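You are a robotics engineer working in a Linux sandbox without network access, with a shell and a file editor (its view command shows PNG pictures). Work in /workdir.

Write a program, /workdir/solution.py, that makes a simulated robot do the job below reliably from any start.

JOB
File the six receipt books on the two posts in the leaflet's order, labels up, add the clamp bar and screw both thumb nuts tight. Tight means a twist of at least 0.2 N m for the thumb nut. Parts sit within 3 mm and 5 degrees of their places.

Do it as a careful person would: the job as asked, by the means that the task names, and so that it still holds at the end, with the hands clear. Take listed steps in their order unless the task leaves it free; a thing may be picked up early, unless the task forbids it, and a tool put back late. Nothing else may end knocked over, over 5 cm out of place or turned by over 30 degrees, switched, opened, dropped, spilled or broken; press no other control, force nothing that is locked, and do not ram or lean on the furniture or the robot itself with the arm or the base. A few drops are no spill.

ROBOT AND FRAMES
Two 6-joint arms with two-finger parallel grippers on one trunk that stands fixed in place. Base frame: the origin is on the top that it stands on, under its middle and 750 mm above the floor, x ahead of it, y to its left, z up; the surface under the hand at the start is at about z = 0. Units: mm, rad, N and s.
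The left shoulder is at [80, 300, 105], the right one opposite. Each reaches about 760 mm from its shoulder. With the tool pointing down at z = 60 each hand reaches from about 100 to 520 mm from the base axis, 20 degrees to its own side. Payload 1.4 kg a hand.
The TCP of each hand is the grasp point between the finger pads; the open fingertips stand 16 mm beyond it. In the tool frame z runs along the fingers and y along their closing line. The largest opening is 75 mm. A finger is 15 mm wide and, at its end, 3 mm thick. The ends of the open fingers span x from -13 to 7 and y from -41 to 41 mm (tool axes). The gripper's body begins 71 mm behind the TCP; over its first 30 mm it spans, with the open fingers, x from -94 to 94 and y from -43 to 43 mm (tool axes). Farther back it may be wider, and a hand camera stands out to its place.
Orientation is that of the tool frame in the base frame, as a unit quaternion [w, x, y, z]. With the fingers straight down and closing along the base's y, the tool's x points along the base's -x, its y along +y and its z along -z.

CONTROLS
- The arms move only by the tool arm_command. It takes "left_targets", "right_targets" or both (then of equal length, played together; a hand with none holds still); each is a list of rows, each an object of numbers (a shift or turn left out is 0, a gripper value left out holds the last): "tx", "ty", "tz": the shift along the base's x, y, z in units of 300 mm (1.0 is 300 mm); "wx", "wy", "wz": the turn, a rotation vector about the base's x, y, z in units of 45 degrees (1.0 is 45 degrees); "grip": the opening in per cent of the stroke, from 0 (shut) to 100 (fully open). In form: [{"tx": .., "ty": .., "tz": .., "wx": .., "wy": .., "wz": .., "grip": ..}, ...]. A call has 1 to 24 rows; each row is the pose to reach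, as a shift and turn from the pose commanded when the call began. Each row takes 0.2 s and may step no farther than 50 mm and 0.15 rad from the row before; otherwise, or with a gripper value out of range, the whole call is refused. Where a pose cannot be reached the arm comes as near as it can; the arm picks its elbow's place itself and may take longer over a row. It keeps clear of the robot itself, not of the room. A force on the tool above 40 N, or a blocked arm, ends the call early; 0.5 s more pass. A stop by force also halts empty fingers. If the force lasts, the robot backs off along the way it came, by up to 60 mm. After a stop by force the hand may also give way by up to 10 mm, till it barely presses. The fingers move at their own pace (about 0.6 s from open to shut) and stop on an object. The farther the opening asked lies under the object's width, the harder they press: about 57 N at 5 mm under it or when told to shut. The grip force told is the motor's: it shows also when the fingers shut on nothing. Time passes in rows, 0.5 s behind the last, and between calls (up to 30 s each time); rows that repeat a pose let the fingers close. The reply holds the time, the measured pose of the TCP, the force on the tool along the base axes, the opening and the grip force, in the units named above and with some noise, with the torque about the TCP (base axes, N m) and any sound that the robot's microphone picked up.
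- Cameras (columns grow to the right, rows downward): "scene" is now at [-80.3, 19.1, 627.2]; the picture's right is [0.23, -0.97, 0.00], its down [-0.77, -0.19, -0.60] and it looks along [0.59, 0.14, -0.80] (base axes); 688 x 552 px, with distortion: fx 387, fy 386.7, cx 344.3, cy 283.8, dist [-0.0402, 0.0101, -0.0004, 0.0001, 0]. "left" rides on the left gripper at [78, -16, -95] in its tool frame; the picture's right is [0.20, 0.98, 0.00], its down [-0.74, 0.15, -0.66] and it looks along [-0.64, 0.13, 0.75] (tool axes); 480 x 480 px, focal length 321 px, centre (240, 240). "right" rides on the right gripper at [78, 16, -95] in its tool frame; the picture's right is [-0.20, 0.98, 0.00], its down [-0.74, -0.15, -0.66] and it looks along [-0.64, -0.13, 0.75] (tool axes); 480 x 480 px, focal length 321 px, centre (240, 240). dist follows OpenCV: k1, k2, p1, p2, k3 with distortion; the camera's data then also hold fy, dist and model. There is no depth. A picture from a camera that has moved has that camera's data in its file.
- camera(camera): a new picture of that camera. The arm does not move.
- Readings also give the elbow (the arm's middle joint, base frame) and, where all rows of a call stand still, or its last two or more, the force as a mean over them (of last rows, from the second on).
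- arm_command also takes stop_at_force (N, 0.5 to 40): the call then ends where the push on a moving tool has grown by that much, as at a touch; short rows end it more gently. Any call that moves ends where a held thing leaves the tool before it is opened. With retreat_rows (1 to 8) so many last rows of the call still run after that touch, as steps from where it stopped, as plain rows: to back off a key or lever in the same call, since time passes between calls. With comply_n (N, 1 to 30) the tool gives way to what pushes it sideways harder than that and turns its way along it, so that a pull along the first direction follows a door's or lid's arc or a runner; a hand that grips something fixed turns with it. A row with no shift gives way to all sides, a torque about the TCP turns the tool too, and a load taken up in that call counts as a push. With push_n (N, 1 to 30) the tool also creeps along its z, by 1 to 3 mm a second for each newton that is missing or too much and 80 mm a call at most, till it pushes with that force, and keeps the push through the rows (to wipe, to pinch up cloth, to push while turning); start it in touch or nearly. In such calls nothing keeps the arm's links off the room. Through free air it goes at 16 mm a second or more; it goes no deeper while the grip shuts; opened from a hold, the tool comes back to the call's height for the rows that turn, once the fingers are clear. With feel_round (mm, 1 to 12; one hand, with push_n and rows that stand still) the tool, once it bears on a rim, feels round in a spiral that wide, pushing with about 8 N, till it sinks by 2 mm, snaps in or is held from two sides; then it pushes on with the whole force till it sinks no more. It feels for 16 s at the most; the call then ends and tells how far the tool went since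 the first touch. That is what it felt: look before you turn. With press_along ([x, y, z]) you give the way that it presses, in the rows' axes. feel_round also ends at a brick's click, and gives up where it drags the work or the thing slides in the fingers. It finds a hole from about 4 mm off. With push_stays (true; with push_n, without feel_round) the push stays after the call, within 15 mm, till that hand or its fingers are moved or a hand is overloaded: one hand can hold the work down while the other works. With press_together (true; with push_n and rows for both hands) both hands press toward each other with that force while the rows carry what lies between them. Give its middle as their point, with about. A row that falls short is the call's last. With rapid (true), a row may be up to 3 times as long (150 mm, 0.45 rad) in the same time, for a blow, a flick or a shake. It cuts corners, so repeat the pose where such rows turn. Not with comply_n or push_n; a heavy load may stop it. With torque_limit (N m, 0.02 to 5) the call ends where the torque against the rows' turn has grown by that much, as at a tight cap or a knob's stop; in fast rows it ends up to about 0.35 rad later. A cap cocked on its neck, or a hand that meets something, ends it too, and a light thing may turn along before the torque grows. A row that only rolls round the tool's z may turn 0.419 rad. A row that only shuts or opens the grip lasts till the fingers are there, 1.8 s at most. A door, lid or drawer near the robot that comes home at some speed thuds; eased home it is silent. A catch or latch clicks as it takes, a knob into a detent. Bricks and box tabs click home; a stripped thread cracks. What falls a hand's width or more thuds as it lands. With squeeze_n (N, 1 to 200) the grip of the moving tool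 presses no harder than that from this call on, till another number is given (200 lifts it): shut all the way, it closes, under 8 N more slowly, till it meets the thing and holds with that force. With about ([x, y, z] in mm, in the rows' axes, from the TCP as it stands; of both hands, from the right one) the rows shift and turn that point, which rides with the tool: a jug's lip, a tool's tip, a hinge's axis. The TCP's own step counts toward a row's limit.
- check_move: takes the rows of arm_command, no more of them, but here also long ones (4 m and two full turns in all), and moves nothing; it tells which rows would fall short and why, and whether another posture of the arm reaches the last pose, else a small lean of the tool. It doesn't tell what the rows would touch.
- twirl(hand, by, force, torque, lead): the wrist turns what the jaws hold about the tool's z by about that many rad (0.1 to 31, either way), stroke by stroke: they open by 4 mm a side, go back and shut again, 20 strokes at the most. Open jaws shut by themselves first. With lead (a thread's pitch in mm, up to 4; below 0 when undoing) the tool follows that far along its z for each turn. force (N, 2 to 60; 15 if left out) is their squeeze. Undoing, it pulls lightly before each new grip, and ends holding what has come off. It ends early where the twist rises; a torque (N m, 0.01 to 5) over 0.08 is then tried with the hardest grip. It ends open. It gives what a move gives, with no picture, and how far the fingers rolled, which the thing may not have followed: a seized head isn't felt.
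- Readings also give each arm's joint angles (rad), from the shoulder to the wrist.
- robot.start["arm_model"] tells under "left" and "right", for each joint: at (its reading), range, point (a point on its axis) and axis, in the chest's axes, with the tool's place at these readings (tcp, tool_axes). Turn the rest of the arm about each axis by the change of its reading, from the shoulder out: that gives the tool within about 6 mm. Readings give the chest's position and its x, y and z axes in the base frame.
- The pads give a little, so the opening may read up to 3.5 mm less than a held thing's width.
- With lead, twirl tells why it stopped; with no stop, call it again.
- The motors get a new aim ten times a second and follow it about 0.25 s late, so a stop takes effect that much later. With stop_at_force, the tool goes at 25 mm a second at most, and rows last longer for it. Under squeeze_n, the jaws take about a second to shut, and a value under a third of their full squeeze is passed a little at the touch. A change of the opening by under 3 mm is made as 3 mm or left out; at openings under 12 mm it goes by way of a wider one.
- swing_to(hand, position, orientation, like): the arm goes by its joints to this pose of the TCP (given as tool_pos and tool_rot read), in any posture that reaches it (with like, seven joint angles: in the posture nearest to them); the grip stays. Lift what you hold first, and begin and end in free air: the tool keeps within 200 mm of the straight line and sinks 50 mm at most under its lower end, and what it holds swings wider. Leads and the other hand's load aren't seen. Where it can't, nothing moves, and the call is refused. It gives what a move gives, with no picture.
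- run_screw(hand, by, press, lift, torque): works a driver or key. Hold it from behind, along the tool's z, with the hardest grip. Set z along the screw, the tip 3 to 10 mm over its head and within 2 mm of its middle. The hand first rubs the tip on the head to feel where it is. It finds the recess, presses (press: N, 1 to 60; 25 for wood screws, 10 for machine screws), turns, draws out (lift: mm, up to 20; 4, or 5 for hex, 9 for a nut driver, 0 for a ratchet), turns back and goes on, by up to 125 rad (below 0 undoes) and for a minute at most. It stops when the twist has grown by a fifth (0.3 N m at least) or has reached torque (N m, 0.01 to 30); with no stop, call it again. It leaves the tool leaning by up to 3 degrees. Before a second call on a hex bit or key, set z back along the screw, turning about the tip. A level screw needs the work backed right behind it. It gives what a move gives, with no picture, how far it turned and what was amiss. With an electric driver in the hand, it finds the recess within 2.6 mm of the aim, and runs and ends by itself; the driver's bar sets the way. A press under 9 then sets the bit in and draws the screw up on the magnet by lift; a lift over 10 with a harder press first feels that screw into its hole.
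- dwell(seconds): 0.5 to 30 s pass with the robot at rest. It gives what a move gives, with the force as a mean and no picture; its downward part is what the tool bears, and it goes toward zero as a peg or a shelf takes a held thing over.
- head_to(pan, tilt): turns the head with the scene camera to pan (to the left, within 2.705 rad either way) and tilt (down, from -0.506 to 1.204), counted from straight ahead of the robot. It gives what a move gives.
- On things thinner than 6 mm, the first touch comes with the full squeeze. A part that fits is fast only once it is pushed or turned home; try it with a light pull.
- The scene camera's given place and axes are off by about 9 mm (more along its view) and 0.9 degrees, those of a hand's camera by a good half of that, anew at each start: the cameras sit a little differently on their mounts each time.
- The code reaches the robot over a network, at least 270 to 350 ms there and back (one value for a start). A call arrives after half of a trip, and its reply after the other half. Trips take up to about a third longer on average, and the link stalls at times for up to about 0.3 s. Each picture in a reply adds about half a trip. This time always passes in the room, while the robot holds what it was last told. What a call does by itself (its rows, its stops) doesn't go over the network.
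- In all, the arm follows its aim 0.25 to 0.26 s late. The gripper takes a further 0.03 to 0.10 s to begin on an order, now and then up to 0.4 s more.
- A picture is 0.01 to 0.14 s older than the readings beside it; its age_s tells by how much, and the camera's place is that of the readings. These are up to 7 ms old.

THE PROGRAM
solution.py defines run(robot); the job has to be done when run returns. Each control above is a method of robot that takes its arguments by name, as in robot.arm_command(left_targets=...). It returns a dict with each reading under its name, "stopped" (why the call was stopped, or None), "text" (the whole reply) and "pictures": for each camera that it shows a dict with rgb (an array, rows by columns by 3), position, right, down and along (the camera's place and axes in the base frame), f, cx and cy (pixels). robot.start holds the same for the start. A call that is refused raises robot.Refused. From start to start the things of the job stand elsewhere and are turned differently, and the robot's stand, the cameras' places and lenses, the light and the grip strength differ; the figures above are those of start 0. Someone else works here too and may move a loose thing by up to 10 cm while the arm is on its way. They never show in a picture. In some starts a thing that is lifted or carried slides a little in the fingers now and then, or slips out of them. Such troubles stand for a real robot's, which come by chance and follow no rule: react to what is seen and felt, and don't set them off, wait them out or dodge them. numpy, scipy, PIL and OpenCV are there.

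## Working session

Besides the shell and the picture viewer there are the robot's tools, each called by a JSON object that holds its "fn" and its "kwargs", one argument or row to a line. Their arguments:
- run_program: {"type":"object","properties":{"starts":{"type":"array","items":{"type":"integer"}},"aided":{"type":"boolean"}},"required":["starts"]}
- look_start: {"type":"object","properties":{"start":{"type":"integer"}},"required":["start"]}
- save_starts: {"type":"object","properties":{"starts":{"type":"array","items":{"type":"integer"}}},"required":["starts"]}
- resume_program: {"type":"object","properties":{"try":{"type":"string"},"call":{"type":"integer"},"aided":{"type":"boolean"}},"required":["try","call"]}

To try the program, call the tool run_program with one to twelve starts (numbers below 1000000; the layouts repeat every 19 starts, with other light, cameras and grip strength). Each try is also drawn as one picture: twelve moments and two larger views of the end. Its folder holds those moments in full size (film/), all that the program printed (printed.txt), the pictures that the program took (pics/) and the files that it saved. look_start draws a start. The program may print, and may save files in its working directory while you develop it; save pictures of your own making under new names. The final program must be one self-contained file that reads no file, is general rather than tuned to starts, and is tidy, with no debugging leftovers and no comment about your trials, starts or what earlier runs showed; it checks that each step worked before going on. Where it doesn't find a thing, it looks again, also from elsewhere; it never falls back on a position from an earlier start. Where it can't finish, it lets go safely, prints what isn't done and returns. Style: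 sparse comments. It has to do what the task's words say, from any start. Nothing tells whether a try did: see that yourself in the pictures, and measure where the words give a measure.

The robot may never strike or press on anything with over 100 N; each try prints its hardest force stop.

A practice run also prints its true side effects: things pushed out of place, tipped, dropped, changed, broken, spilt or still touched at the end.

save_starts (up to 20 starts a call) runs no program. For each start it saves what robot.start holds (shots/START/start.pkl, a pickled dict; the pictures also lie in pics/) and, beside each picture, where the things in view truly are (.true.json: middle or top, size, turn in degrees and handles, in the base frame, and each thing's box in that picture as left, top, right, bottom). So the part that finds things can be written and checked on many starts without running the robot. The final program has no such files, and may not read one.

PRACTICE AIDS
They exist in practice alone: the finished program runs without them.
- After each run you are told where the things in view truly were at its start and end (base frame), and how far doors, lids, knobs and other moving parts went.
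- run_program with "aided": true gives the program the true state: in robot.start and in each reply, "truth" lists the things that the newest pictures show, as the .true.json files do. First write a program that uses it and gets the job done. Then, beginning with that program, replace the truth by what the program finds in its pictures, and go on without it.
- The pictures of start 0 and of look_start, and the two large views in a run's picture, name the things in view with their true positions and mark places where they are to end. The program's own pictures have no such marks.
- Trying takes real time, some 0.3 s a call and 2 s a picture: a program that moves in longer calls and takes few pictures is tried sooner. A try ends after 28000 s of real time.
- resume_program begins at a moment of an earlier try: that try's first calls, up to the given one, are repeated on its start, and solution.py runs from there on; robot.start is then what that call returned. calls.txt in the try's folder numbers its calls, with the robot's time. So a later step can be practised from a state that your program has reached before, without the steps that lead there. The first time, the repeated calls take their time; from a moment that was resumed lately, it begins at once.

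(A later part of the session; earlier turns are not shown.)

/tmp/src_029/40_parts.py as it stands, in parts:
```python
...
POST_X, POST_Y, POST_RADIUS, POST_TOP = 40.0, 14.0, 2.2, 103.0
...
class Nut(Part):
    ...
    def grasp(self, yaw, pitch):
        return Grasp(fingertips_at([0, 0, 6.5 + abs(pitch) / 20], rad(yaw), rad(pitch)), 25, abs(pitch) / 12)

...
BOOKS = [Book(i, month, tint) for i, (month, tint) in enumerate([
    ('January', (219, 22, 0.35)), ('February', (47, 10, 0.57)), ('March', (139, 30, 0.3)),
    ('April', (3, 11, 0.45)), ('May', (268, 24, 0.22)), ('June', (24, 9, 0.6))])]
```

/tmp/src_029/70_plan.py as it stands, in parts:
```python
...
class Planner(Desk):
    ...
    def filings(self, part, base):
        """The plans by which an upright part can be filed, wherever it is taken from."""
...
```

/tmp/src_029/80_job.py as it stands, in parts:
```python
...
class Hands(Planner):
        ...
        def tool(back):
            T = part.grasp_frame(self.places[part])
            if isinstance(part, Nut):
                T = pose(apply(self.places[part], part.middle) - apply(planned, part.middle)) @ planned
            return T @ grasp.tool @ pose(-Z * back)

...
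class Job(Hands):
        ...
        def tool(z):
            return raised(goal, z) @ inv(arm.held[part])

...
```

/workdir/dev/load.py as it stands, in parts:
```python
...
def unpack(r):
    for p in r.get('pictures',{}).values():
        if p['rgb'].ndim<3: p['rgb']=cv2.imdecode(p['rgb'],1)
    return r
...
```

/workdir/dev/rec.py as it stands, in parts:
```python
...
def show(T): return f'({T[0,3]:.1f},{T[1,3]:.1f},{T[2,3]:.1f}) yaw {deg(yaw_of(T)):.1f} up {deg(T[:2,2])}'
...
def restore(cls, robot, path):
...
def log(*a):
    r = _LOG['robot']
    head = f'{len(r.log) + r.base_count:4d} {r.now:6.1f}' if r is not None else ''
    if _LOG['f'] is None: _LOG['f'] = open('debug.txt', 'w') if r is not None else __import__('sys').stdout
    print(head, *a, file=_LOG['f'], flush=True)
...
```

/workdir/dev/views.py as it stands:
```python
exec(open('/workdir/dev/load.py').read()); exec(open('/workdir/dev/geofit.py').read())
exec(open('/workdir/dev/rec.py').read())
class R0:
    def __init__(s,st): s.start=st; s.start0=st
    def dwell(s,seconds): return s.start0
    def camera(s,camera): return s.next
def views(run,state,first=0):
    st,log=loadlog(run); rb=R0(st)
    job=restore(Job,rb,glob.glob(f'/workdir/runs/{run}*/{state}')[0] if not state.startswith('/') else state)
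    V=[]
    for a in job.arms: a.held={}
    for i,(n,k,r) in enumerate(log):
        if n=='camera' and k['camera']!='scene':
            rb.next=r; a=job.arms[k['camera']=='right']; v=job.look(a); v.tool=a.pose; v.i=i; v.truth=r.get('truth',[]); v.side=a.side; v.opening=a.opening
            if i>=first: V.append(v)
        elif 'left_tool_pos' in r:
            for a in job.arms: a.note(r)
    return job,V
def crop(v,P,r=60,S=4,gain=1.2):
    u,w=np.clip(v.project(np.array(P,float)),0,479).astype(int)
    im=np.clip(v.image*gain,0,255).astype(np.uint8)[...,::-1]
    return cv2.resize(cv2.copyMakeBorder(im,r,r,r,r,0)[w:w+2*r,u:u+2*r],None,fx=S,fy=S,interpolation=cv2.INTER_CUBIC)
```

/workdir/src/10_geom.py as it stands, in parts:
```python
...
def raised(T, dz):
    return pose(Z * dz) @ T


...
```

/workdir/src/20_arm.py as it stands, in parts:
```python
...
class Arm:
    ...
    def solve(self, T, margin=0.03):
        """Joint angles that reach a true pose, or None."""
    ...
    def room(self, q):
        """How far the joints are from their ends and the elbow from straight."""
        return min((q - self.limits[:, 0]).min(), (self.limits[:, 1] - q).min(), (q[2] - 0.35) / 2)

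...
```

```bash
cd /workdir; cat /tmp/p2.py | head -20; cat > /tmp/v.py <<'E'
exec(open('/workdir/dev/views.py').read())
def setup(run,state):
    st,L=pickle.load(open(f'/workdir/runs/{run}/log.pkl','rb'));st=unpack(st)
    return restore(Job,R0(st),f'/workdir/runs/{run}/{state}')
job=setup('029_start279','state_158.pkl');base=job.places[job.base];print(show(base),job.arms[1].limits.T,job.arms[1].foot)
for part in (BOOKS[1],BOOKS[5],job.bar):
  for p in job.filings(part,base)[:8]:
    for seat in part.seats:
        T=base@seat@p.grasp.tool;qs=[p.arm.solve(S,-1) for S in (T,raised(T,POST_TOP+8-seat[2,3]))]
        if all(q is not None and p.arm.room(q)>0 for q in qs): print(part.name[:4],round(p.cost,1),p.arm.side,p.grasp.tool[:3,3],p.grasp.tool[:3,2],[round(p.arm.room(q),2) for q in qs],qs[1])
E
python3 /tmp/v.py; sed -n '/calibrated/,/CHECKPOINT.*January/p' runs/029_start279/debug.txt | grep "direct\|RELAY\|laid\|calib " | cut -c1-190
```

```text
import sys
exec(open('/workdir/dev/views.py').read())
def setup(run,state):
    st,lg=loadlog(run); rb=R0(st); rb.check_move=lambda **k:{'text':''}; rb.Refused=End
    job=restore(Job,rb,f'/workdir/runs/{run}/state_{state}.pkl')
    for a in job.arms: a.note(next(r for n,k,r in lg[state-1::-1] if 'left_tool_pos' in r))
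    pic=next(r for n,k,r in lg[state-1::-1] if n=='camera' and k['camera']=='scene')['pictures']['scene']
    job.overview=View(pic,job.head_error@camera_pose(pic)); job.overview.balance(colour_cast([job.overview]))
    job.park=lambda a:None; job.survey=lambda:None
    return job
if __name__=='__main__':
  for run,state in (('026_start240',205),('026_start244',177)):
    job=setup(run,state); part=job.nuts[1]; T=job.places[part]; print(show(T),deg(tilt_of(T)))
    pts=job.obstacles(part); fil=job.filings(part,job.places[job.base])
    for arm in job.arms[1:]:
        for g in part.grasps(T):
            fr=part.grasp_frame(T); tool=fr@g.tool
            s=job.strain(arm,tool,tool@pose(-Z*30)); room=job.clearance(tool,41,pts,floor=apply(fr,part.lowest(fr))[2]-1)
            if s<np.inf: print(tool[:3,2],tool[:3,0],round(s,1),round(room,1), job.spot_for(arm,part,g.held,fil)[0] if room>.5 else '')
(412.6,-79.7,0.0) yaw -79.1 up [0. 0.] [[-2.58 -1.54  0.03 -1.54  0.03 -2.06]
 [ 3.02  2.06  3.05  1.54  3.11  2.06]] [  60. -300.]
Febr 2.9 right [ 0.  0. 19.] [ 0.  0. -1.] [np.float64(0.24), np.float64(0.06)] [0.44 0.52 1.14 1.48 1.53 1.82]
Febr 3.0 right [ 2.78  0.   19.42] [-0.17  0.   -0.98] [np.float64(0.31), np.float64(0.15)] [0.36 0.47 1.25 1.39 1.36 1.75]
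Febr 3.4 right [ 5.47  0.   19.37] [-0.34  0.   -0.94] [np.float64(0.38), np.float64(0.23)] [0.29 0.44 1.35 1.31 1.19 1.68]
Febr 3.9 right [16.  0. 19.] [ 0.  0. -1.] [np.float64(0.28), np.float64(0.07)] [0.4  0.5  1.17 1.47 1.53 1.78]
Febr 4.1 right [ 2.78 -0.   19.42] [-0.17  0.   -0.98] [np.float64(0.4), np.float64(0.06)] [ 0.57  0.58  1.01  1.47  1.37 -1.18]
Febr 4.1 right [18.78  0.   19.42] [-0.17  0.   -0.98] [np.float64(0.35), np.float64(0.15)] [0.32 0.46 1.27 1.39 1.36 1.71]
Febr 4.3 right [ 5.47 -0.   19.37] [-0.34  0.   -0.94] [np.float64(0.48), np.float64(0.15)] [ 0.5   0.51  1.13  1.39  1.2  -1.24]
Febr 4.6 right [21.47  0.   19.37] [-0.34  0.   -0.94] [np.float64(0.42), np.float64(0.21)] [0.25 0.44 1.35 1.32 1.19 1.64]
June 2.9 right [ 0.  0. 19.] [ 0.  0. -1.] [np.float64(0.2), np.float64(0.06)] [0.44 0.52 1.14 1.48 1.53 1.82]
June 3.0 right [ 2.78  0.   19.42] [-0.17  0.   -0.98] [np.float64(0.29), np.float64(0.15)] [0.36 0.47 1.25 1.39 1.36 1.75]
June 3.4 right [ 5.47  0.   19.37] [-0.34  0.   -0.94] [np.float64(0.36), np.float64(0.23)] [0.29 0.44 1.35 1.31 1.19 1.68]
June 3.9 right [16.  0. 19.] [ 0.  0. -1.] [np.float64(0.21), np.float64(0.07)] [0.4  0.5  1.17 1.47 1.53 1.78]
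June 4.1 right [ 2.78 -0.   19.42] [-0.17  0.   -0.98] [np.float64(0.22), np.float64(0.06)] [ 0.57  0.58  1.01  1.47  1.37 -1.18]
June 4.1 right [-13.22   0.    19.42] [-0.17  0.   -0.98] [np.float64(0.27), np.float64(0.15)] [0.4  0.48 1.24 1.38 1.36 1.79]
June 4.1 right [18.78  0.   19.42] [-0.17  0.   -0.98] [np.float64(0.29), np.float64(0.15)] [0.32 0.46 1.27 1.39 1.36 1.71]
June 4.3 right [-10.53   0.    19.37] [-0.34  0.   -0.94] [np.float64(0.34), np.float64(0.24)] [0.33 0.45 1.34 1.29 1.19 1.72]
clam 3.7 right [-2.78  0.   25.09] [ 0.17 -0.   -0.98] [np.float64(0.19), np.float64(0.09)] [0.36 0.54 1.13 1.44 1.36 1.74]
clam 3.7 right [ 2.78  0.   25.09] [-0.17  0.   -0.98] [np.float64(0.19), np.float64(0.09)] [0.36 0.54 1.13 1.44 1.36 1.74]
clam 4.0 right [ 5.47  0.   25.2 ] [-0.34  0.   -0.94] [np.float64(0.27), np.float64(0.17)] [0.29 0.51 1.23 1.36 1.19 1.68]
clam 4.0 right [-5.47  0.   25.2 ] [ 0.34 -0.   -0.94] [np.float64(0.27), np.float64(0.17)] [0.29 0.51 1.23 1.36 1.19 1.68]
clam 5.1 right [-5.47  0.   25.2 ] [ 0.34  0.   -0.94] [np.float64(0.19), np.float64(0.08)] [ 0.49  0.59  0.99  1.45  1.2  -1.26]
clam 5.1 right [ 5.47 -0.   25.2 ] [-0.34  0.   -0.94] [np.float64(0.19), np.float64(0.08)] [ 0.49  0.59  0.99  1.45  1.2  -1.26]
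clam 5.4 right [ 8.   -0.   24.86] [-0.5   0.   -0.87] [np.float64(0.26), np.float64(0.16)] [ 0.41  0.53  1.1   1.38  1.03 -1.31]
clam 5.4 right [-8.    0.   24.86] [ 0.5   0.   -0.87] [np.float64(0.26), np.float64(0.16)] [ 0.41  0.53  1.1   1.38  1.03 -1.31]
  42   90.3 calib left [ 0.51 -0.44  0.14 -1.08  0.75 -0.45] [-3.69 -1.07 -1.23] [ 0.   7.8  0.7 -0.5  0.6 -0. ]
  42   90.3 calib right [ 0.39 -0.26  0.13  0.29  2.09  0.29] [ 1.83  4.57 -3.69] [ 1.7  0.1 -6.7 -0.1 -0.   0. ]
  42   90.3 January book (316.8,-321.6,8.1) yaw -80.7 up [-0.02  0.03] right 2.9 [ 0.  0. 19.] [ 0.  0. -1.] direct
  69  148.8 January book (392.0,-84.6,16.8) yaw -78.3 up [-0.51 -0.22] right 6.6 [55.  0. 19.] [ 0.  0. -1.] RELAY
  83  179.3    laid (240.0,-60.0,0.0) yaw -0.4 up [ 0. -0.] [ 0.2  0.1  3.3  0.1 -0.1 -0. ] [-0.9 -0.4  5.9]
  85  182.3 January book (240.2,-59.9,-0.3) yaw -0.4 up [-0. -0.] right 2.9 [ 0.  0. 19.] [ 0.  0. -1.] direct
 109  224.2 January book (290.8,-384.9,17.7) yaw -42.1 up [8.24 0.62] right 2.9 [ 0.  0. 19.] [ 0.  0. -1.] direct
 136  268.1 January book (209.8,-472.9,8.0) yaw -55.3 up [ 1.59 -4.31] right 2.9 [ 0.  0. 19.] [ 0.  0. -1.] direct
```

```bash
cd /workdir && wc -l src/*.py && cat src/70_plan.py
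```

```text
  102 src/10_geom.py
  199 src/20_arm.py
  357 src/30_vision.py
  286 src/40_parts.py
   77 src/50_calib.py
  305 src/60_desk.py
  152 src/70_plan.py
  442 src/80_job.py
 1920 total


HOVER = 65.0
SPREAD = 16.0
Plan = namedtuple('Plan', 'cost arm grasp')


class Planner(Desk):
    """Chooses arms, grasps and spots."""

    def strain(self, arm, *poses):
        """What it costs an arm to take these poses; infinite where it can't."""
        cost = 0
        for T in poses:
            q = arm.solve(T, 0.05)
            if q is None:
                return np.inf
            cost = max(cost, 12 * max(0, 0.3 - arm.room(q)) + 3 * arm.cramped(q))
        return cost

    def pick_cost(self, arm, part, T, grasp, points):
        frame = part.grasp_frame(T)
        tool = frame @ grasp.tool
        cost = self.strain(arm, tool, tool @ pose(-Z * 30))
        if cost == np.inf:
            return cost
        room = self.clearance(tool, grasp.width + SPREAD, points, floor=part.bottom(frame) - 1)
        return cost + max(0, 2.5 - room) * 4 if room > 0.5 else np.inf

    def seat_cost(self, arm, tool, seat, base):
        """The cost of filing a part, with the tool given in the part's frame."""
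        tool = base @ seat @ tool
        return self.strain(arm, tool, raised(tool, POST_TOP + 8 - seat[2, 3]))

    def filings(self, part, base):
        """The plans by which an upright part can be filed, wherever it is taken from."""
        plans, costs = [], {}
        for arm, grasp in itertools.product(self.arms, part.grasps(np.eye(4))):
            if not grasp.fits:
                continue
            if isinstance(part, Nut):
                key = arm, round(grasp.tool[2, 2], 2), grasp.tool[2, 0] > 0
                if key not in costs:
                    costs[key] = self.stroke(arm, grasp.tool, part, base, rad(45))[0]
                cost = costs[key]
            else:
                cost = min(self.seat_cost(arm, grasp.tool, seat, base) for seat in part.seats)
            plans.append(Plan(cost + grasp.cost, arm, grasp))
        return sorted((plan for plan in plans if plan.cost < np.inf), key=lambda plan: plan.cost)

    def stroke(self, arm, tool, nut, base, wanted):
        """Cost, first pose of the nut and angle of the best clockwise stroke with the tool so placed on the nut."""
        count, seat = 24, base @ nut.seats[0]
        step, points = 2 * np.pi / count, apply(base, self.bar.cloud() + self.bar.seats[0][:3, 3])
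        seats = [seat @ turn(-Z * step * i) for i in range(count)]
        costs = [self.strain(arm, raised(S @ tool, 20), S @ tool)
                 + max(0, 2 - self.clearance(S @ tool, 23, points)) for S in seats] * 2
        ends = [max(0, 5 - self.clearance(S @ tool, NUT_OPENING, points)) for S in seats] * 2
        options = [(max(costs[i:i + n + 1]) + 0.6 * ends[i] + 0.2 * ends[i + n] + 4 * (wanted / step / n - 1), i, n)
                   for i in range(count) for n in range(3, round(wanted / step) + 1)]
        cost, i, n = min(options)
        return cost, seats[i], n * step

    def turning(self, nut, base):
        """Cost, arm, tool pose on the nut, the nut's first pose and the angle of the best strokes to screw it with."""
        options = []
        for arm, pitch in itertools.product(self.arms, (0, 15, 25, 35)):
            tool = raised(nut.grasp(0, pitch).tool @ pose(X * (1.5 - pitch / 10)), 1)
            cost, start, angle = self.stroke(arm, tool, nut, base, rad(165))
            options.append((cost + pitch / 12, arm, tool, start, angle))
        return min(options, key=lambda option: option[0])

    def direct(self, part, T, filings, leeway=np.inf):
        """The plans that take the part from T straight to the posts."""
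        if tilt_of(part.grasp_frame(T)) > part.UPRIGHT:
            return []
        points, plans = self.obstacles(part), []
        for plan in filings:
            if not plans or plan.cost < min(other.cost for other in plans) + leeway:
                cost = self.pick_cost(plan.arm, part, T, plan.grasp, points)
                if cost < np.inf:
                    plans.append(Plan(plan.cost + cost, plan.arm, plan.grasp))
        return sorted(plans, key=lambda plan: plan.cost)

    def allowed(self, arm, tool):
        """Whether the hand can go down to a pose, with a margin toward the arm's foot."""
        tool = pose(7 * unit(np.r_[arm.foot - tool[:2, 3], 0])) @ tool
        path = [arm.reach(tool @ pose(-Z * back)) for back in (HOVER, 30, 0)]
        return all(q is not None for q in path) and self.permits(arm, path)

    def first_allowed(self, part, plans, count):
        frame = part.grasp_frame(self.places[part])
        return list(itertools.islice((plan for plan in plans[:90] if self.allowed(plan.arm, frame @ plan.grasp.tool)),
                                     count))

    def laid_down(self, H, part, P, yaw):
        """The tool pose that sets a part held at H down at P, as upright as may be."""
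        lean = (unit(np.cross(Z, H[:3, 2])) if tilt_of(H) > rad(22) else X) * (np.pi - tilt_of(H))
        tool = downward([0, 0, 0], yaw) @ turn(np.clip(lean, -STEEPEST, STEEPEST))
        tool = pose(P - apply(tool @ H, part.middle)) @ tool
        return raised(tool, P[2] - part.bottom(tool @ H))

    def spot_for(self, arm, part, H, filings):
        """Cost and tool pose of the best place to lay a held part so that it can be taken anew and filed."""
        bare, points = self.bare_levels(), self.obstacles(part)
        feet = [arm.foot, filings[0].arm.foot] if filings else [arm.foot]
        grid = np.array(list(itertools.product(range(140, 460, 20), range(-440, 441, 20))), float)
        spots = np.array([np.r_[xy, z] for z in bare for xy in grid[bare[z](grid) > 30]]).reshape(-1, 3)
        order = np.argsort(np.max([abs(norm(spots[:, :2] - foot, axis=1) - 300) for foot in feet], 0)
                           + np.maximum(0, 210 - norm(spots, axis=1)))
        options = []
        for P in spots[order]:
            here = []
            for yaw in rad(np.arange(0, 360, 30)):
                tool = self.laid_down(H, part, P, yaw)
                T = part.settled(tool @ H)
                if bare[P[2]](apply(T, part.cloud())).min() < 18:
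                    continue
                cost = self.strain(arm, tool, raised(tool, 40))
                if cost < np.inf and self.clearance(tool, OPEN, points, {part: H}, floor=-50) > 10:
                    after = self.direct(part, T, filings[:40], 0)
                    here.append((cost + (after[0].cost if after else 50), tool))
            here.sort(key=lambda option: option[0])
            options += itertools.islice((option for option in here[:2] if self.allowed(arm, option[1])), 1)
            if sum(cost < 50 for cost, _ in options) >= 3 or len(options) > 10:
                break
        return min(options, key=lambda option: option[0], default=(np.inf, None))

    def relays(self, part, filings):
        """The plans that lay the part down elsewhere first."""
        T, points = self.places[part], self.obstacles(part)
        plans = []
        for arm in self.arms:
            picks = [(self.pick_cost(arm, part, T, grasp, points) + grasp.cost, grasp) for grasp in part.grasps(T)]
            picks = [Plan(cost, arm, grasp) for cost, grasp in sorted(picks, key=lambda pick: pick[0]) if cost < np.inf]
            for plan in self.first_allowed(part, picks, 2):
                cost = self.spot_for(arm, part, plan.grasp.held, filings)[0]
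                plans.append(Plan(plan.cost + cost, arm, plan.grasp))
        return sorted((plan for plan in plans if plan.cost < np.inf), key=lambda plan: plan.cost)

    def plan(self, part):
        """The best plan, and whether it files the part at once."""
        filings = self.filings(part, self.places[self.base])
        if not filings:
            raise Failed('the posts are out of reach')
        for plan in self.first_allowed(part, self.direct(part, self.places[part], filings), 1):
            return plan, True
        self.survey()
        for plan in self.relays(part, filings):
            return plan, False
        self.examined.discard(part)
        raise Failed('no hand can take it')
```

```bash
cd /workdir && cat src/80_job.py
```

```text
SNUG, TIGHT = 0.25, 0.32
HOP = 16.0
ATTEMPTS = 7


class Hands(Planner):
    """Takes parts, and lays them down."""

    def refit(self, arm, part, span):
        """Looks at a part that lies about where it is thought to, and notes its pose."""
        view, T = self.look(arm), self.places[part]
        starts = edge_search(view, part, swivelled(T, -3, 0, 3), span, span, 1.0 if span < 8 else 2.0, 3)
        fit = best_fit(view, part, starts, T, part.POLISH)
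        log('   refit', part.name, *(fit and (round(fit.score, 2), fit.count, g6(gap(T, fit.T))) or ()))
        if fit.score < 0.85 * part.SURE:
            self.examined.discard(part)
            raise Failed('it is not where it was')
        self.places[part] = fit.T

    def pick(self, part, plan):
        """Takes and lifts a part; returns the view of it in the fingers."""
        arm, grasp = plan.arm, plan.grasp
        planned = part.grasp_frame(self.places[part])

        def tool(back):
            T = part.grasp_frame(self.places[part])
            if isinstance(part, Nut):
                T = pose(apply(self.places[part], part.middle) - apply(planned, part.middle)) @ planned
            return T @ grasp.tool @ pose(-Z * back)

        self.travel(arm, arm.reach(tool(HOVER)), OPEN)
        self.refit(arm, part, 12)
        arm.glide(tool(30), 20)
        self.refit(arm, part, 3)
        self.examined.discard(part)
        arm.glide(tool(24), grip=min(OPEN, grasp.width + SPREAD))
        arm.glide(tool(3), 10)
        arm.settle(tool(0), 0.8, 2)
        log('   at grasp', g6(gap(arm.pose, tool(0))))
        arm.grip(0, squeeze_n=part.SQUEEZE)
        log('   opening', arm.opening, arm.squeeze)
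        if not grasp.width - 5 < arm.opening < grasp.width + 6:
            raise Failed('the fingers missed it')
        arm.held, arm.taken_at = {part: grasp.held}, arm.pose
        P = self.last_seen[part] = self.places.pop(part)[:3, 3]
        arm.glide(raised(arm.pose, max(35, (POST_TOP + 20 - P[2]) * self.over_base(P, 0))), 10)
        return self.check_hold(arm, part)

    def check_hold(self, arm, part):
        """Looks how the part sits in the fingers; returns the view."""
        view, T = self.look(arm), arm.pose @ arm.held[part]
        fit = Fit([view], part, T, (8, 5, 3, 2, 2), sigma=part.SLACK)
        if fit.score < 0.8:
            turned = [moved(T, np.r_[0, 0, 0, arm.pose[:3, 1] * rad(angle)]) for angle in range(-15, 16, 5)]
            slid = best_fit(view, part, [fit.T] + edge_search(view, part, turned, 8, 8, 1.0), None, Part.SLACK)
            fit = slid if slid.score > fit.score + part.VAGUE else fit
        seen = fit.T
        if isinstance(part, Nut):
            # So small a thing does not show how far away it is.
            sight = unit(apply(seen, part.middle) - view.eye)
            seen = pose(sight * (sight @ (apply(T, part.middle) - apply(seen, part.middle)))) @ seen
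        log('   hold', round(fit.score, 2), fit.count, g6(gap(arm.held[part], inv(arm.pose) @ seen)), arm.opening, arm.squeeze, round(norm(gap(seen, fit.T)), 1))
        if fit.score < 0.8 * part.SURE or arm.squeeze < 5:
            raise Failed('it slipped')
        arm.held[part], view.solids[part] = inv(arm.pose) @ seen, seen
        return view

    def let_go(self, arm, part):
        self.last_seen[part] = (arm.pose @ arm.held.pop(part))[:3, 3]
        arm.grip(arm.opening + 14)

    def lay_down(self, arm, part):
        """Lays a held part where it can be taken to advantage, or else back."""
        H = arm.held[part]
        tool = self.spot_for(arm, part, H, self.filings(part, self.places[self.base]))[1]
        tool = arm.taken_at if tool is None else tool
        self.travel(arm, arm.reach(raised(tool, 35)))
        with suppress(Failed):
            arm.glide(raised(tool, 6), 10)
            arm.glide(raised(tool, -4), 3)
            if tilt_of(arm.pose @ H) < rad(10) and not isinstance(part, Nut):
                self.examined.add(part)
        log('   laid', show(tool @ H), g6(gap(tool, arm.pose)), arm.force)
        self.places[part] = part.settled(raised(arm.pose, tool[2, 3] - arm.pose[2, 3]) @ H)
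        self.let_go(arm, part)
        arm.glide(arm.pose @ pose(-Z * 40), 15)

    def withdraw(self, arm):
        """Lets go of what is not held fast and rises clear of the posts."""
        arm.note(self.robot.dwell(seconds=0.5))
        if arm.squeeze < 5 or arm.opening < 2:
            for part in list(arm.held):
                self.let_go(arm, part)
        try:
            if not arm.held and arm.squeeze > 5:
                arm.grip(arm.opening + 14)
            if arm.pose[2, 3] < 140:
                arm.glide(raised(arm.pose, 145 - arm.pose[2, 3]))
        except Failed:
            arm.rows([np.r_[0, 0, 10 * k, 0, 0, 0] for k in range(1, 5)])

    def recover(self):
        """Frees the hands after a mishap and looks the desk over anew."""
        for arm in self.arms:
            self.withdraw(arm)
        self.survey()
        for arm in self.arms:
            for part in list(arm.held):
                with suppress(Failed):
                    self.check_hold(arm, part)
                self.lay_down(arm, part)
                self.examined.discard(part)


class Hunt:
    """The odds of where the posts' tips truly are, along and across the line of sight from where they were seen."""

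    SPOTS = np.array(list(itertools.product(np.arange(-7, 7.1, 0.5), np.arange(-5, 5.1, 0.5))))

    def __init__(self, play):
        self.play, self.unsearched = play, np.ones(len(self.SPOTS))

    def near(self, spot):
        return np.exp(-0.5 * (norm(self.SPOTS - spot, axis=-1) / self.play) ** 2)

    def missed(self, spot):
        self.unsearched *= 1 - 0.9 * self.near(spot)

    def doubt(self):
        self.unsearched **= 0.7

    def best(self, height, sight):
        """The likeliest spot. An error along the line of sight also shows in the height of the touch."""
        odds = self.unsearched * (1 + ((self.SPOTS / [1.8, 1.2]) ** 2).sum(1) / 5) ** -3.5
        if height is not None:
            odds = odds / (1 + (height + 0.5 - self.SPOTS[:, 0] * sight[2] / norm(sight[:2])) ** 2 / 4) ** 2
        return self.SPOTS[(self.near(self.SPOTS[:, None]) @ odds).argmax()]


class Job(Hands):
    """Files the parts and tightens the nuts."""

    def __init__(self, robot):
        super().__init__(robot)
        self.tight = set()

    def prepare(self):
        """Gets an overview, from other angles of the head if need be, and calibrates the arms by it."""
        for pan, tilt in ((0, 1.0), (0.15, 0.9), (-0.15, 1.1), (0, 0.8)):
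            self.places, self.head_error = {}, np.eye(4)
            self.robot.head_to(pan=pan, tilt=tilt)
            try:
                self.survey()
                if self.base in self.places and sum(book in self.places for book in BOOKS) > 2:
                    return self.calibrate()
            except Failed as failure:
                log('FAILED prepare', failure)
                for arm in self.arms:
                    self.withdraw(arm)
        raise Failed('the base and the books could not be sighted')

    def on_posts(self, part, T, base):
        """Whether a part at T has gone down its posts."""
        for seat in part.seats:
            off = inv(base @ seat) @ T
            holes = apply(off, part.HOLES) - part.HOLES
            if norm(holes[:, :2], axis=1).max() < 5.5 and abs(holes[:, 2]).max() < 10 and tilt_of(off) < rad(9):
                return True
        return False

    def sight_shift(self, arm, view, part, seat):
        """How far beside its seat to hold the part so that the posts' tips and much of the stack show."""
        H, base = arm.held[part], self.places[self.base]
        tool = base @ raised(seat, POST_TOP + 10 - seat[2, 3]) @ inv(H)
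        options = []
        for radius, angle in itertools.product((10, 20, 30, 40, 55, 70), range(0, 360, 30)):
            way = base[:3, :3] @ rot(Z * rad(angle)) @ X
            if arm.solve(pose(way * radius) @ tool) is not None:
                merits = []
                for slack in (-5, 5):
                    T = arm.pose @ inv(pose(way * (radius + slack)) @ tool) @ base
                    P = shown(view, self.base.posts, T)
                    tips = [(norm(P - [x, y, POST_TOP], axis=1) < 12).sum() for x, y, _ in apply(seat, part.HOLES)]
                    merits.append(0.5 * min(tips) + 0.3 * np.mean(tips) + min(len(shown(view, self.base, T)), 200) / 10)
                options.append((min(merits) - radius / 10, way * radius))
        if not options:
            raise Failed('the posts are out of reach')
        return max(options, key=lambda option: option[0])[1]

    def fit_base(self, view):
        """The base's pose as this view shows it."""
        base, fits = self.places[self.base], []
        for angles, *box in (((0,), 7, 6, 1.0), ((-4, -2, 0, 2, 4), 18, 6, 1.5)):
            starts = edge_search(view, self.base, swivelled(base, *angles), *box)
            fits.append(best_fit(view, self.base, starts, base, (15, 15, 3, 0.4, 0.4, 3)))
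            log('   base', round(fits[-1].score, 2), fits[-1].count, g6(gap(base, fits[-1].T)))
            if fits[-1].score > 0.65:
                break
        rough = max(fits, key=lambda fit: fit.score - 0.01 * fit.oddness)
        if rough.score < 0.8 * self.base.SURE or rough.count < 25:
            self.examined.discard(self.base)
            raise Failed('the base is not where it was')
        fit = Fit([view], self.base.posts, rough.T, (3, 2, 2), sigma=(0.8, 0.8, 0.5, 0.1, 0.1, 0.6))
        log('   posts', round(fit.score, 2), fit.count, g6(gap(rough.T, fit.T)))
        self.places[self.base] = grounded(fit.T)
        return fit.T

    def seat_for(self, arm, part):
        """The part's seat, turned as suits the way it is held."""
        base, tool = self.places[self.base], inv(arm.held[part])
        if isinstance(part, Nut):
            cost, start, _ = self.stroke(arm, tool, part, base, rad(45))
            seat = inv(base) @ start
        else:
            cost, seat = min(((self.seat_cost(arm, tool, S, base), S) for S in part.seats), key=lambda s: s[0])
        if cost == np.inf:
            raise Failed('it cannot be filed as it is held')
        return seat

    def peck(self, arm, part, goal, sight, hunt):
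        """Lowers the part onto the posts' tips here and there till it sinks in; tells whether it did.

        goal is the part's pose with its holes at the tips, sight the camera's line of sight."""
        def tool(z):
            return raised(goal, z) @ inv(arm.held[part])

        along = unit(sight * [1, 1, 0])
        axes, height = np.array([along, np.cross(Z, along)]), None
        lever = tool(0)[:3, 3] - apply(goal, part.HOLES).mean(0)
        swivel = np.r_[np.cross(Z, lever), Z] * rad(1.8) * (len(part.HOLES) > 1)
        here = hunt.best(height, sight)
        arm.settle(pose(here @ axes) @ tool(5), 0.5)
        down, rows = arm.step_to(pose(here @ axes) @ tool(-9)), [np.zeros(6)]
        for _ in range(5):
            rows += [rows[-1] + down * min(k / 8, 1)
                     + (circling(k / 4, part.PLAY) + swivel * np.sin(k)) * min(k / 4, 1, (13 - k) / 3)
                     for k in range(1, 14)]
            stopped = arm.rows(rows[1:])
            if stopped:
                raise Failed(stopped)
            off = apply(arm.pose @ arm.held[part], part.HOLES) - apply(goal, part.HOLES)
            log('      peck', here, axes @ off.mean(0), off[:, 2], g6(gap(goal, arm.pose @ arm.held[part]))[3:], arm.force)
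            if off[:, 2].max() < -3.3:
                return True
            landed, height = axes @ off.mean(0), off[:, 2].mean() if height is None else height
            hunt.missed(landed)
            start, here = 0.6 * landed + 0.4 * here, hunt.best(height, sight)
            down = down * [0, 0, 1, 0, 0, 0]
            shift = np.r_[(here - start) @ axes, 0, 0, 0]
            rows = [-down * k / 3 for k in range(4)] + [shift - down + circling(k / 4, 2 - k / 3) for k in range(7)]
        arm.rows([-down * k / 3 for k in range(1, 5)])
        return False

    def thread(self, arm, part, view):
        """Sights the posts past the held part and works it onto them; returns the base's pose and the seat."""
        hunt = Hunt(part.PLAY)
        for _ in range(4):
            seat = self.seat_for(arm, part)
            tips = raised(seat, POST_TOP - seat[2, 3])
            beside = pose(self.sight_shift(arm, view, part, seat)) @ self.places[self.base] @ tips @ inv(arm.held[part])
            log('   shift', beside[:3, 3] - (self.places[self.base] @ tips @ inv(arm.held[part]))[:3, 3])
            self.travel(arm, arm.reach(raised(beside, 22)))
            arm.settle(raised(beside, 10), passes=1)
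            view = self.check_hold(arm, part)
            base = self.fit_base(view)
            sunk = self.peck(arm, part, base @ tips, unit(apply(base @ tips, part.HOLES).mean(0) - view.eye), hunt)
            deeper = 0 if isinstance(part, Nut) else 6
            if sunk and deeper:
                arm.glide(raised(arm.pose, -deeper - 3), 4)
            view = self.check_hold(arm, part)
            if sunk:
                if isinstance(part, Nut):
                    base = self.fit_base(view)
                off = apply(inv(base @ tips) @ arm.pose @ arm.held[part], part.HOLES) - part.HOLES
                log('      sunk', *off)
                if off[:, 2].max() < -2.8 - deeper and norm(off[:, :2], axis=1).max() < 4 * part.PLAY:
                    return base, seat
            arm.glide(raised(arm.pose, POST_TOP + 20 - (arm.pose @ arm.held[part])[2, 3]), 8)
            view = self.check_hold(arm, part)
            hunt.doubt()
        raise Failed('it does not go onto the posts')

    def put_on(self, arm, part, view):
        """Files a held part, and looks whether it sits."""
        base, seat = self.thread(arm, part, view)
        T, tool = arm.pose @ arm.held[part], inv(arm.held[part])
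        if isinstance(part, Nut):
            arm.rows(self.arc(arm, T, tool, 0, rad(45), 0.07))
            log('   nut turned', show(inv(base) @ arm.pose @ arm.held[part]), arm.force)
        else:
            posts = apply(base, [[x, POST_Y, POST_TOP] for x in (-POST_X, POST_X)])
            tool = pose(np.r_[gap(base @ seat, T)[:2], -2]) @ base @ seat @ tool
            while distance_to_boxes(apply(inv(tool), posts), hand_boxes(OPEN)[-1:]) < 3:
                tool = raised(tool, 1)
            arm.glide(tool, 7)
            log('   down', g6(gap(seat, inv(base) @ arm.pose @ arm.held[part])), arm.force)
            if part is self.bar or arm.pose[2, 3] > tool[2, 3] + 6:
                arm.rows([circling(k / 5, min(2, k / 2, (16 - k) / 2)) for k in range(17)])
                log('   shaken', g6(gap(seat, inv(base) @ arm.pose @ arm.held[part])), arm.force)
        self.let_go(arm, part)
        arm.glide(raised(arm.pose, max(22, POST_TOP + 12 - self.last_seen[part][2])))
        view = self.look(arm)
        view.solids = {self.base: base}
        fit = best_fit(view, part, edge_search(view, part, [base @ seat], 3, 6, 1.0, 3), None, (3, 3, 4, 4, 4, 4))
        log('   seated', round(fit.score, 2), g6(gap(seat, inv(base) @ fit.T)))
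        if fit.score < part.SURE or not self.on_posts(part, fit.T, base):
            raise Failed('it does not sit')

    def bring(self, part):
        """Gets a part onto the posts, by way of a spot on the desk where no hand can do it at once."""
        for _ in range(5):
            self.locate(part)
            if self.on_posts(part, self.places[part], self.places[self.base]):
                self.last_seen[part] = self.places.pop(part)[:3, 3]
                return self.examined.discard(part)
            plan, at_once = self.plan(part)
            log(part.name, show(self.places[part]), plan.arm.side, round(plan.cost, 1), plan.grasp.tool[:3, 3], plan.grasp.tool[:3, 2], 'direct' if at_once else 'RELAY')
            view = self.pick(part, plan)
            if at_once:
                return self.put_on(plan.arm, part, view)
            self.lay_down(plan.arm, part)
        raise Failed('it cannot be taken so that it fits')

    @staticmethod
    def arc(arm, start, tool, a, b, rate):
        """Rows that turn the tool clockwise about a nut's axis from angle a to b."""
        path = [arm.reach(start @ turn(-Z * x) @ tool) for x in np.linspace(a, b, int(abs(b - a) / rate) + 2)]
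        if any(q is None for q in path):
            raise Failed('out of reach')
        return [gap(arm.chain(path[0])[0], arm.chain(q)[0]) for q in path[1:]]

    def sight_nut(self, arm, nut, start):
        """Where a nut sits on its post as the hand sees it, turned like start, and how high above its seat."""
        view = self.look(arm)
        view.solids = {nut: start}
        seat = self.fit_base(view) @ nut.seats[0]
        view.solids = {}
        fit = best_fit(view, nut, [raised(seat, z) for z in (0, 3, 6)], None, (0.5, 0.5, 4, 2, 2, 2))
        log('   nut seen', round(fit.score, 2), g6(gap(seat, fit.T)))
        if fit.score < 0.8 * nut.SURE:
            self.base.filed.remove(nut)
            raise Failed('it is not on its post')
        return flat(*fit.T[:3, 3], yaw_of(start)), fit.T[2, 3] - seat[2, 3]

    def twist(self, arm, start, tool, angle, sink, gently):
        """Takes hold of a nut from above, gives it one stroke and goes back over the bar's handle.

        Returns how far the hand turned, whether the torque stopped it, and how far the nut pulled it aside."""
        arm.settle(start @ tool, 1.3)
        arm.grip(0, squeeze_n=HARDEST)
        if not 20 < arm.opening < 27:
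            raise Failed('the fingers missed it')
        rows = self.arc(arm, start, tool, 0, angle, 0.05 if gently else 0.135)
        stopped = arm.rows([row - np.r_[Z, 0, 0, 0] * sink * (k + 1) / len(rows) for k, row in enumerate(rows)],
                           torque_limit=TIGHT if gently else SNUG)
        turned = angle / 2 - wrap(yaw_of(arm.pose @ inv(tool)) - yaw_of(start) + angle / 2)
        aside = gap(start @ turn(-Z * turned) @ tool, arm.pose)[:3]
        log('      stroke', int(gently), round(deg(turned), 1), aside.round(1), arm.force, arm.reply[f'{arm.side}_ft_torque'], arm.opening, arm.squeeze, stopped and stopped[:70])
        if stopped and 'torque' not in stopped:
            raise Failed(stopped)
        hop = np.r_[Z, 0, 0, 0] * HOP
        back = self.arc(arm, start, tool, max(turned, 0.01), 0, 0.28)
        rows = [0 * hop, hop, hop, hop] + [hop + row for row in back]
        blocked = arm.rows(rows, [NUT_OPENING - 6] * 3 + [NUT_OPENING] * (len(rows) - 3), rapid=True)
        if blocked:
            raise Failed(blocked)
        return turned, bool(stopped), norm(aside[:2])

    def screw(self, nut):
        """Runs a nut down its post and tightens it."""
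        cost, arm, tool, start, angle = self.turning(nut, self.places[self.base])
        log('screw', nut.name, cost, arm.side, tool[:3, 2], deg(angle))
        if cost == np.inf:
            raise Failed('it is out of reach')
        self.travel(arm, arm.reach(raised(start @ tool, 32)), NUT_OPENING + 8)
        gentle, stops, aside = 2 * (nut in self.tight), 0, np.inf
        turns_left = (NUT_TRAVEL + 4) / THREAD_PITCH
        while stops < 2:
            if turns_left < 0:
                raise Failed('it does not get tight')
            if aside > 4.5:
                arm.glide(raised(start @ tool, 32), grip=NUT_OPENING + 8)
                start, height = self.sight_nut(arm, nut, start)
                lowest = start[2, 3] - height - 0.5
                arm.glide(raised(start @ tool, HOP), grip=NUT_OPENING)
            end = min(angle, 1.15) if gentle else angle
            sink = min(THREAD_PITCH * end / (2 * np.pi), start[2, 3] - lowest)
            turned, stopped, aside = self.twist(arm, start, tool, end, sink, gentle > 0)
            turns_left -= max(turned, 0.8) / (2 * np.pi)
            start = raised(start, -sink * turned / end)
            stops = stops + (turned < 0.8) if stopped and gentle else 0
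            gentle = 2 if stopped else max(gentle - 1, 0)
        arm.glide(raised(start @ tool, 32), grip=NUT_OPENING + 8)
        if self.sight_nut(arm, nut, start)[1] > 2.5:
            raise Failed('it is stuck above the bar')
        self.tight.add(nut)

    def fit(self, part):
        """Does the step for one part, trying anew after mishaps."""
        for attempt in range(ATTEMPTS):
            try:
                if attempt:
                    self.recover()
                self.locate(self.base)
                if part not in self.base.filed:
                    self.bring(part)
                    self.base.filed.append(part)
                if isinstance(part, Nut):
                    self.screw(part)
                return
            except Failed as failure:
                log('FAILED', part.name, failure)
                reason = failure
        self.tight.discard(part)
        raise Failed(f'{part.name}: {reason}')

    def undone(self):
        return [part.name for part in self.parts
                if part not in (self.tight if isinstance(part, Nut) else self.base.filed)]

    def stand_back(self):
        """Lays down what the hands hold and takes them away from the work."""
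        for arm in self.arms:
            self.withdraw(arm)
            for part in list(arm.held):
                with suppress(Failed):
                    self.lay_down(arm, part)
            with suppress(Failed):
                self.park(arm)


def run(robot):
    job = Job(robot)
    try:
        job.prepare()
        for part in job.parts + job.nuts:
            job.fit(part)
    except Failed as failure:
        print(f'Stopped - {failure}. Not done:', ', '.join(job.undone()))
    job.stand_back()
```

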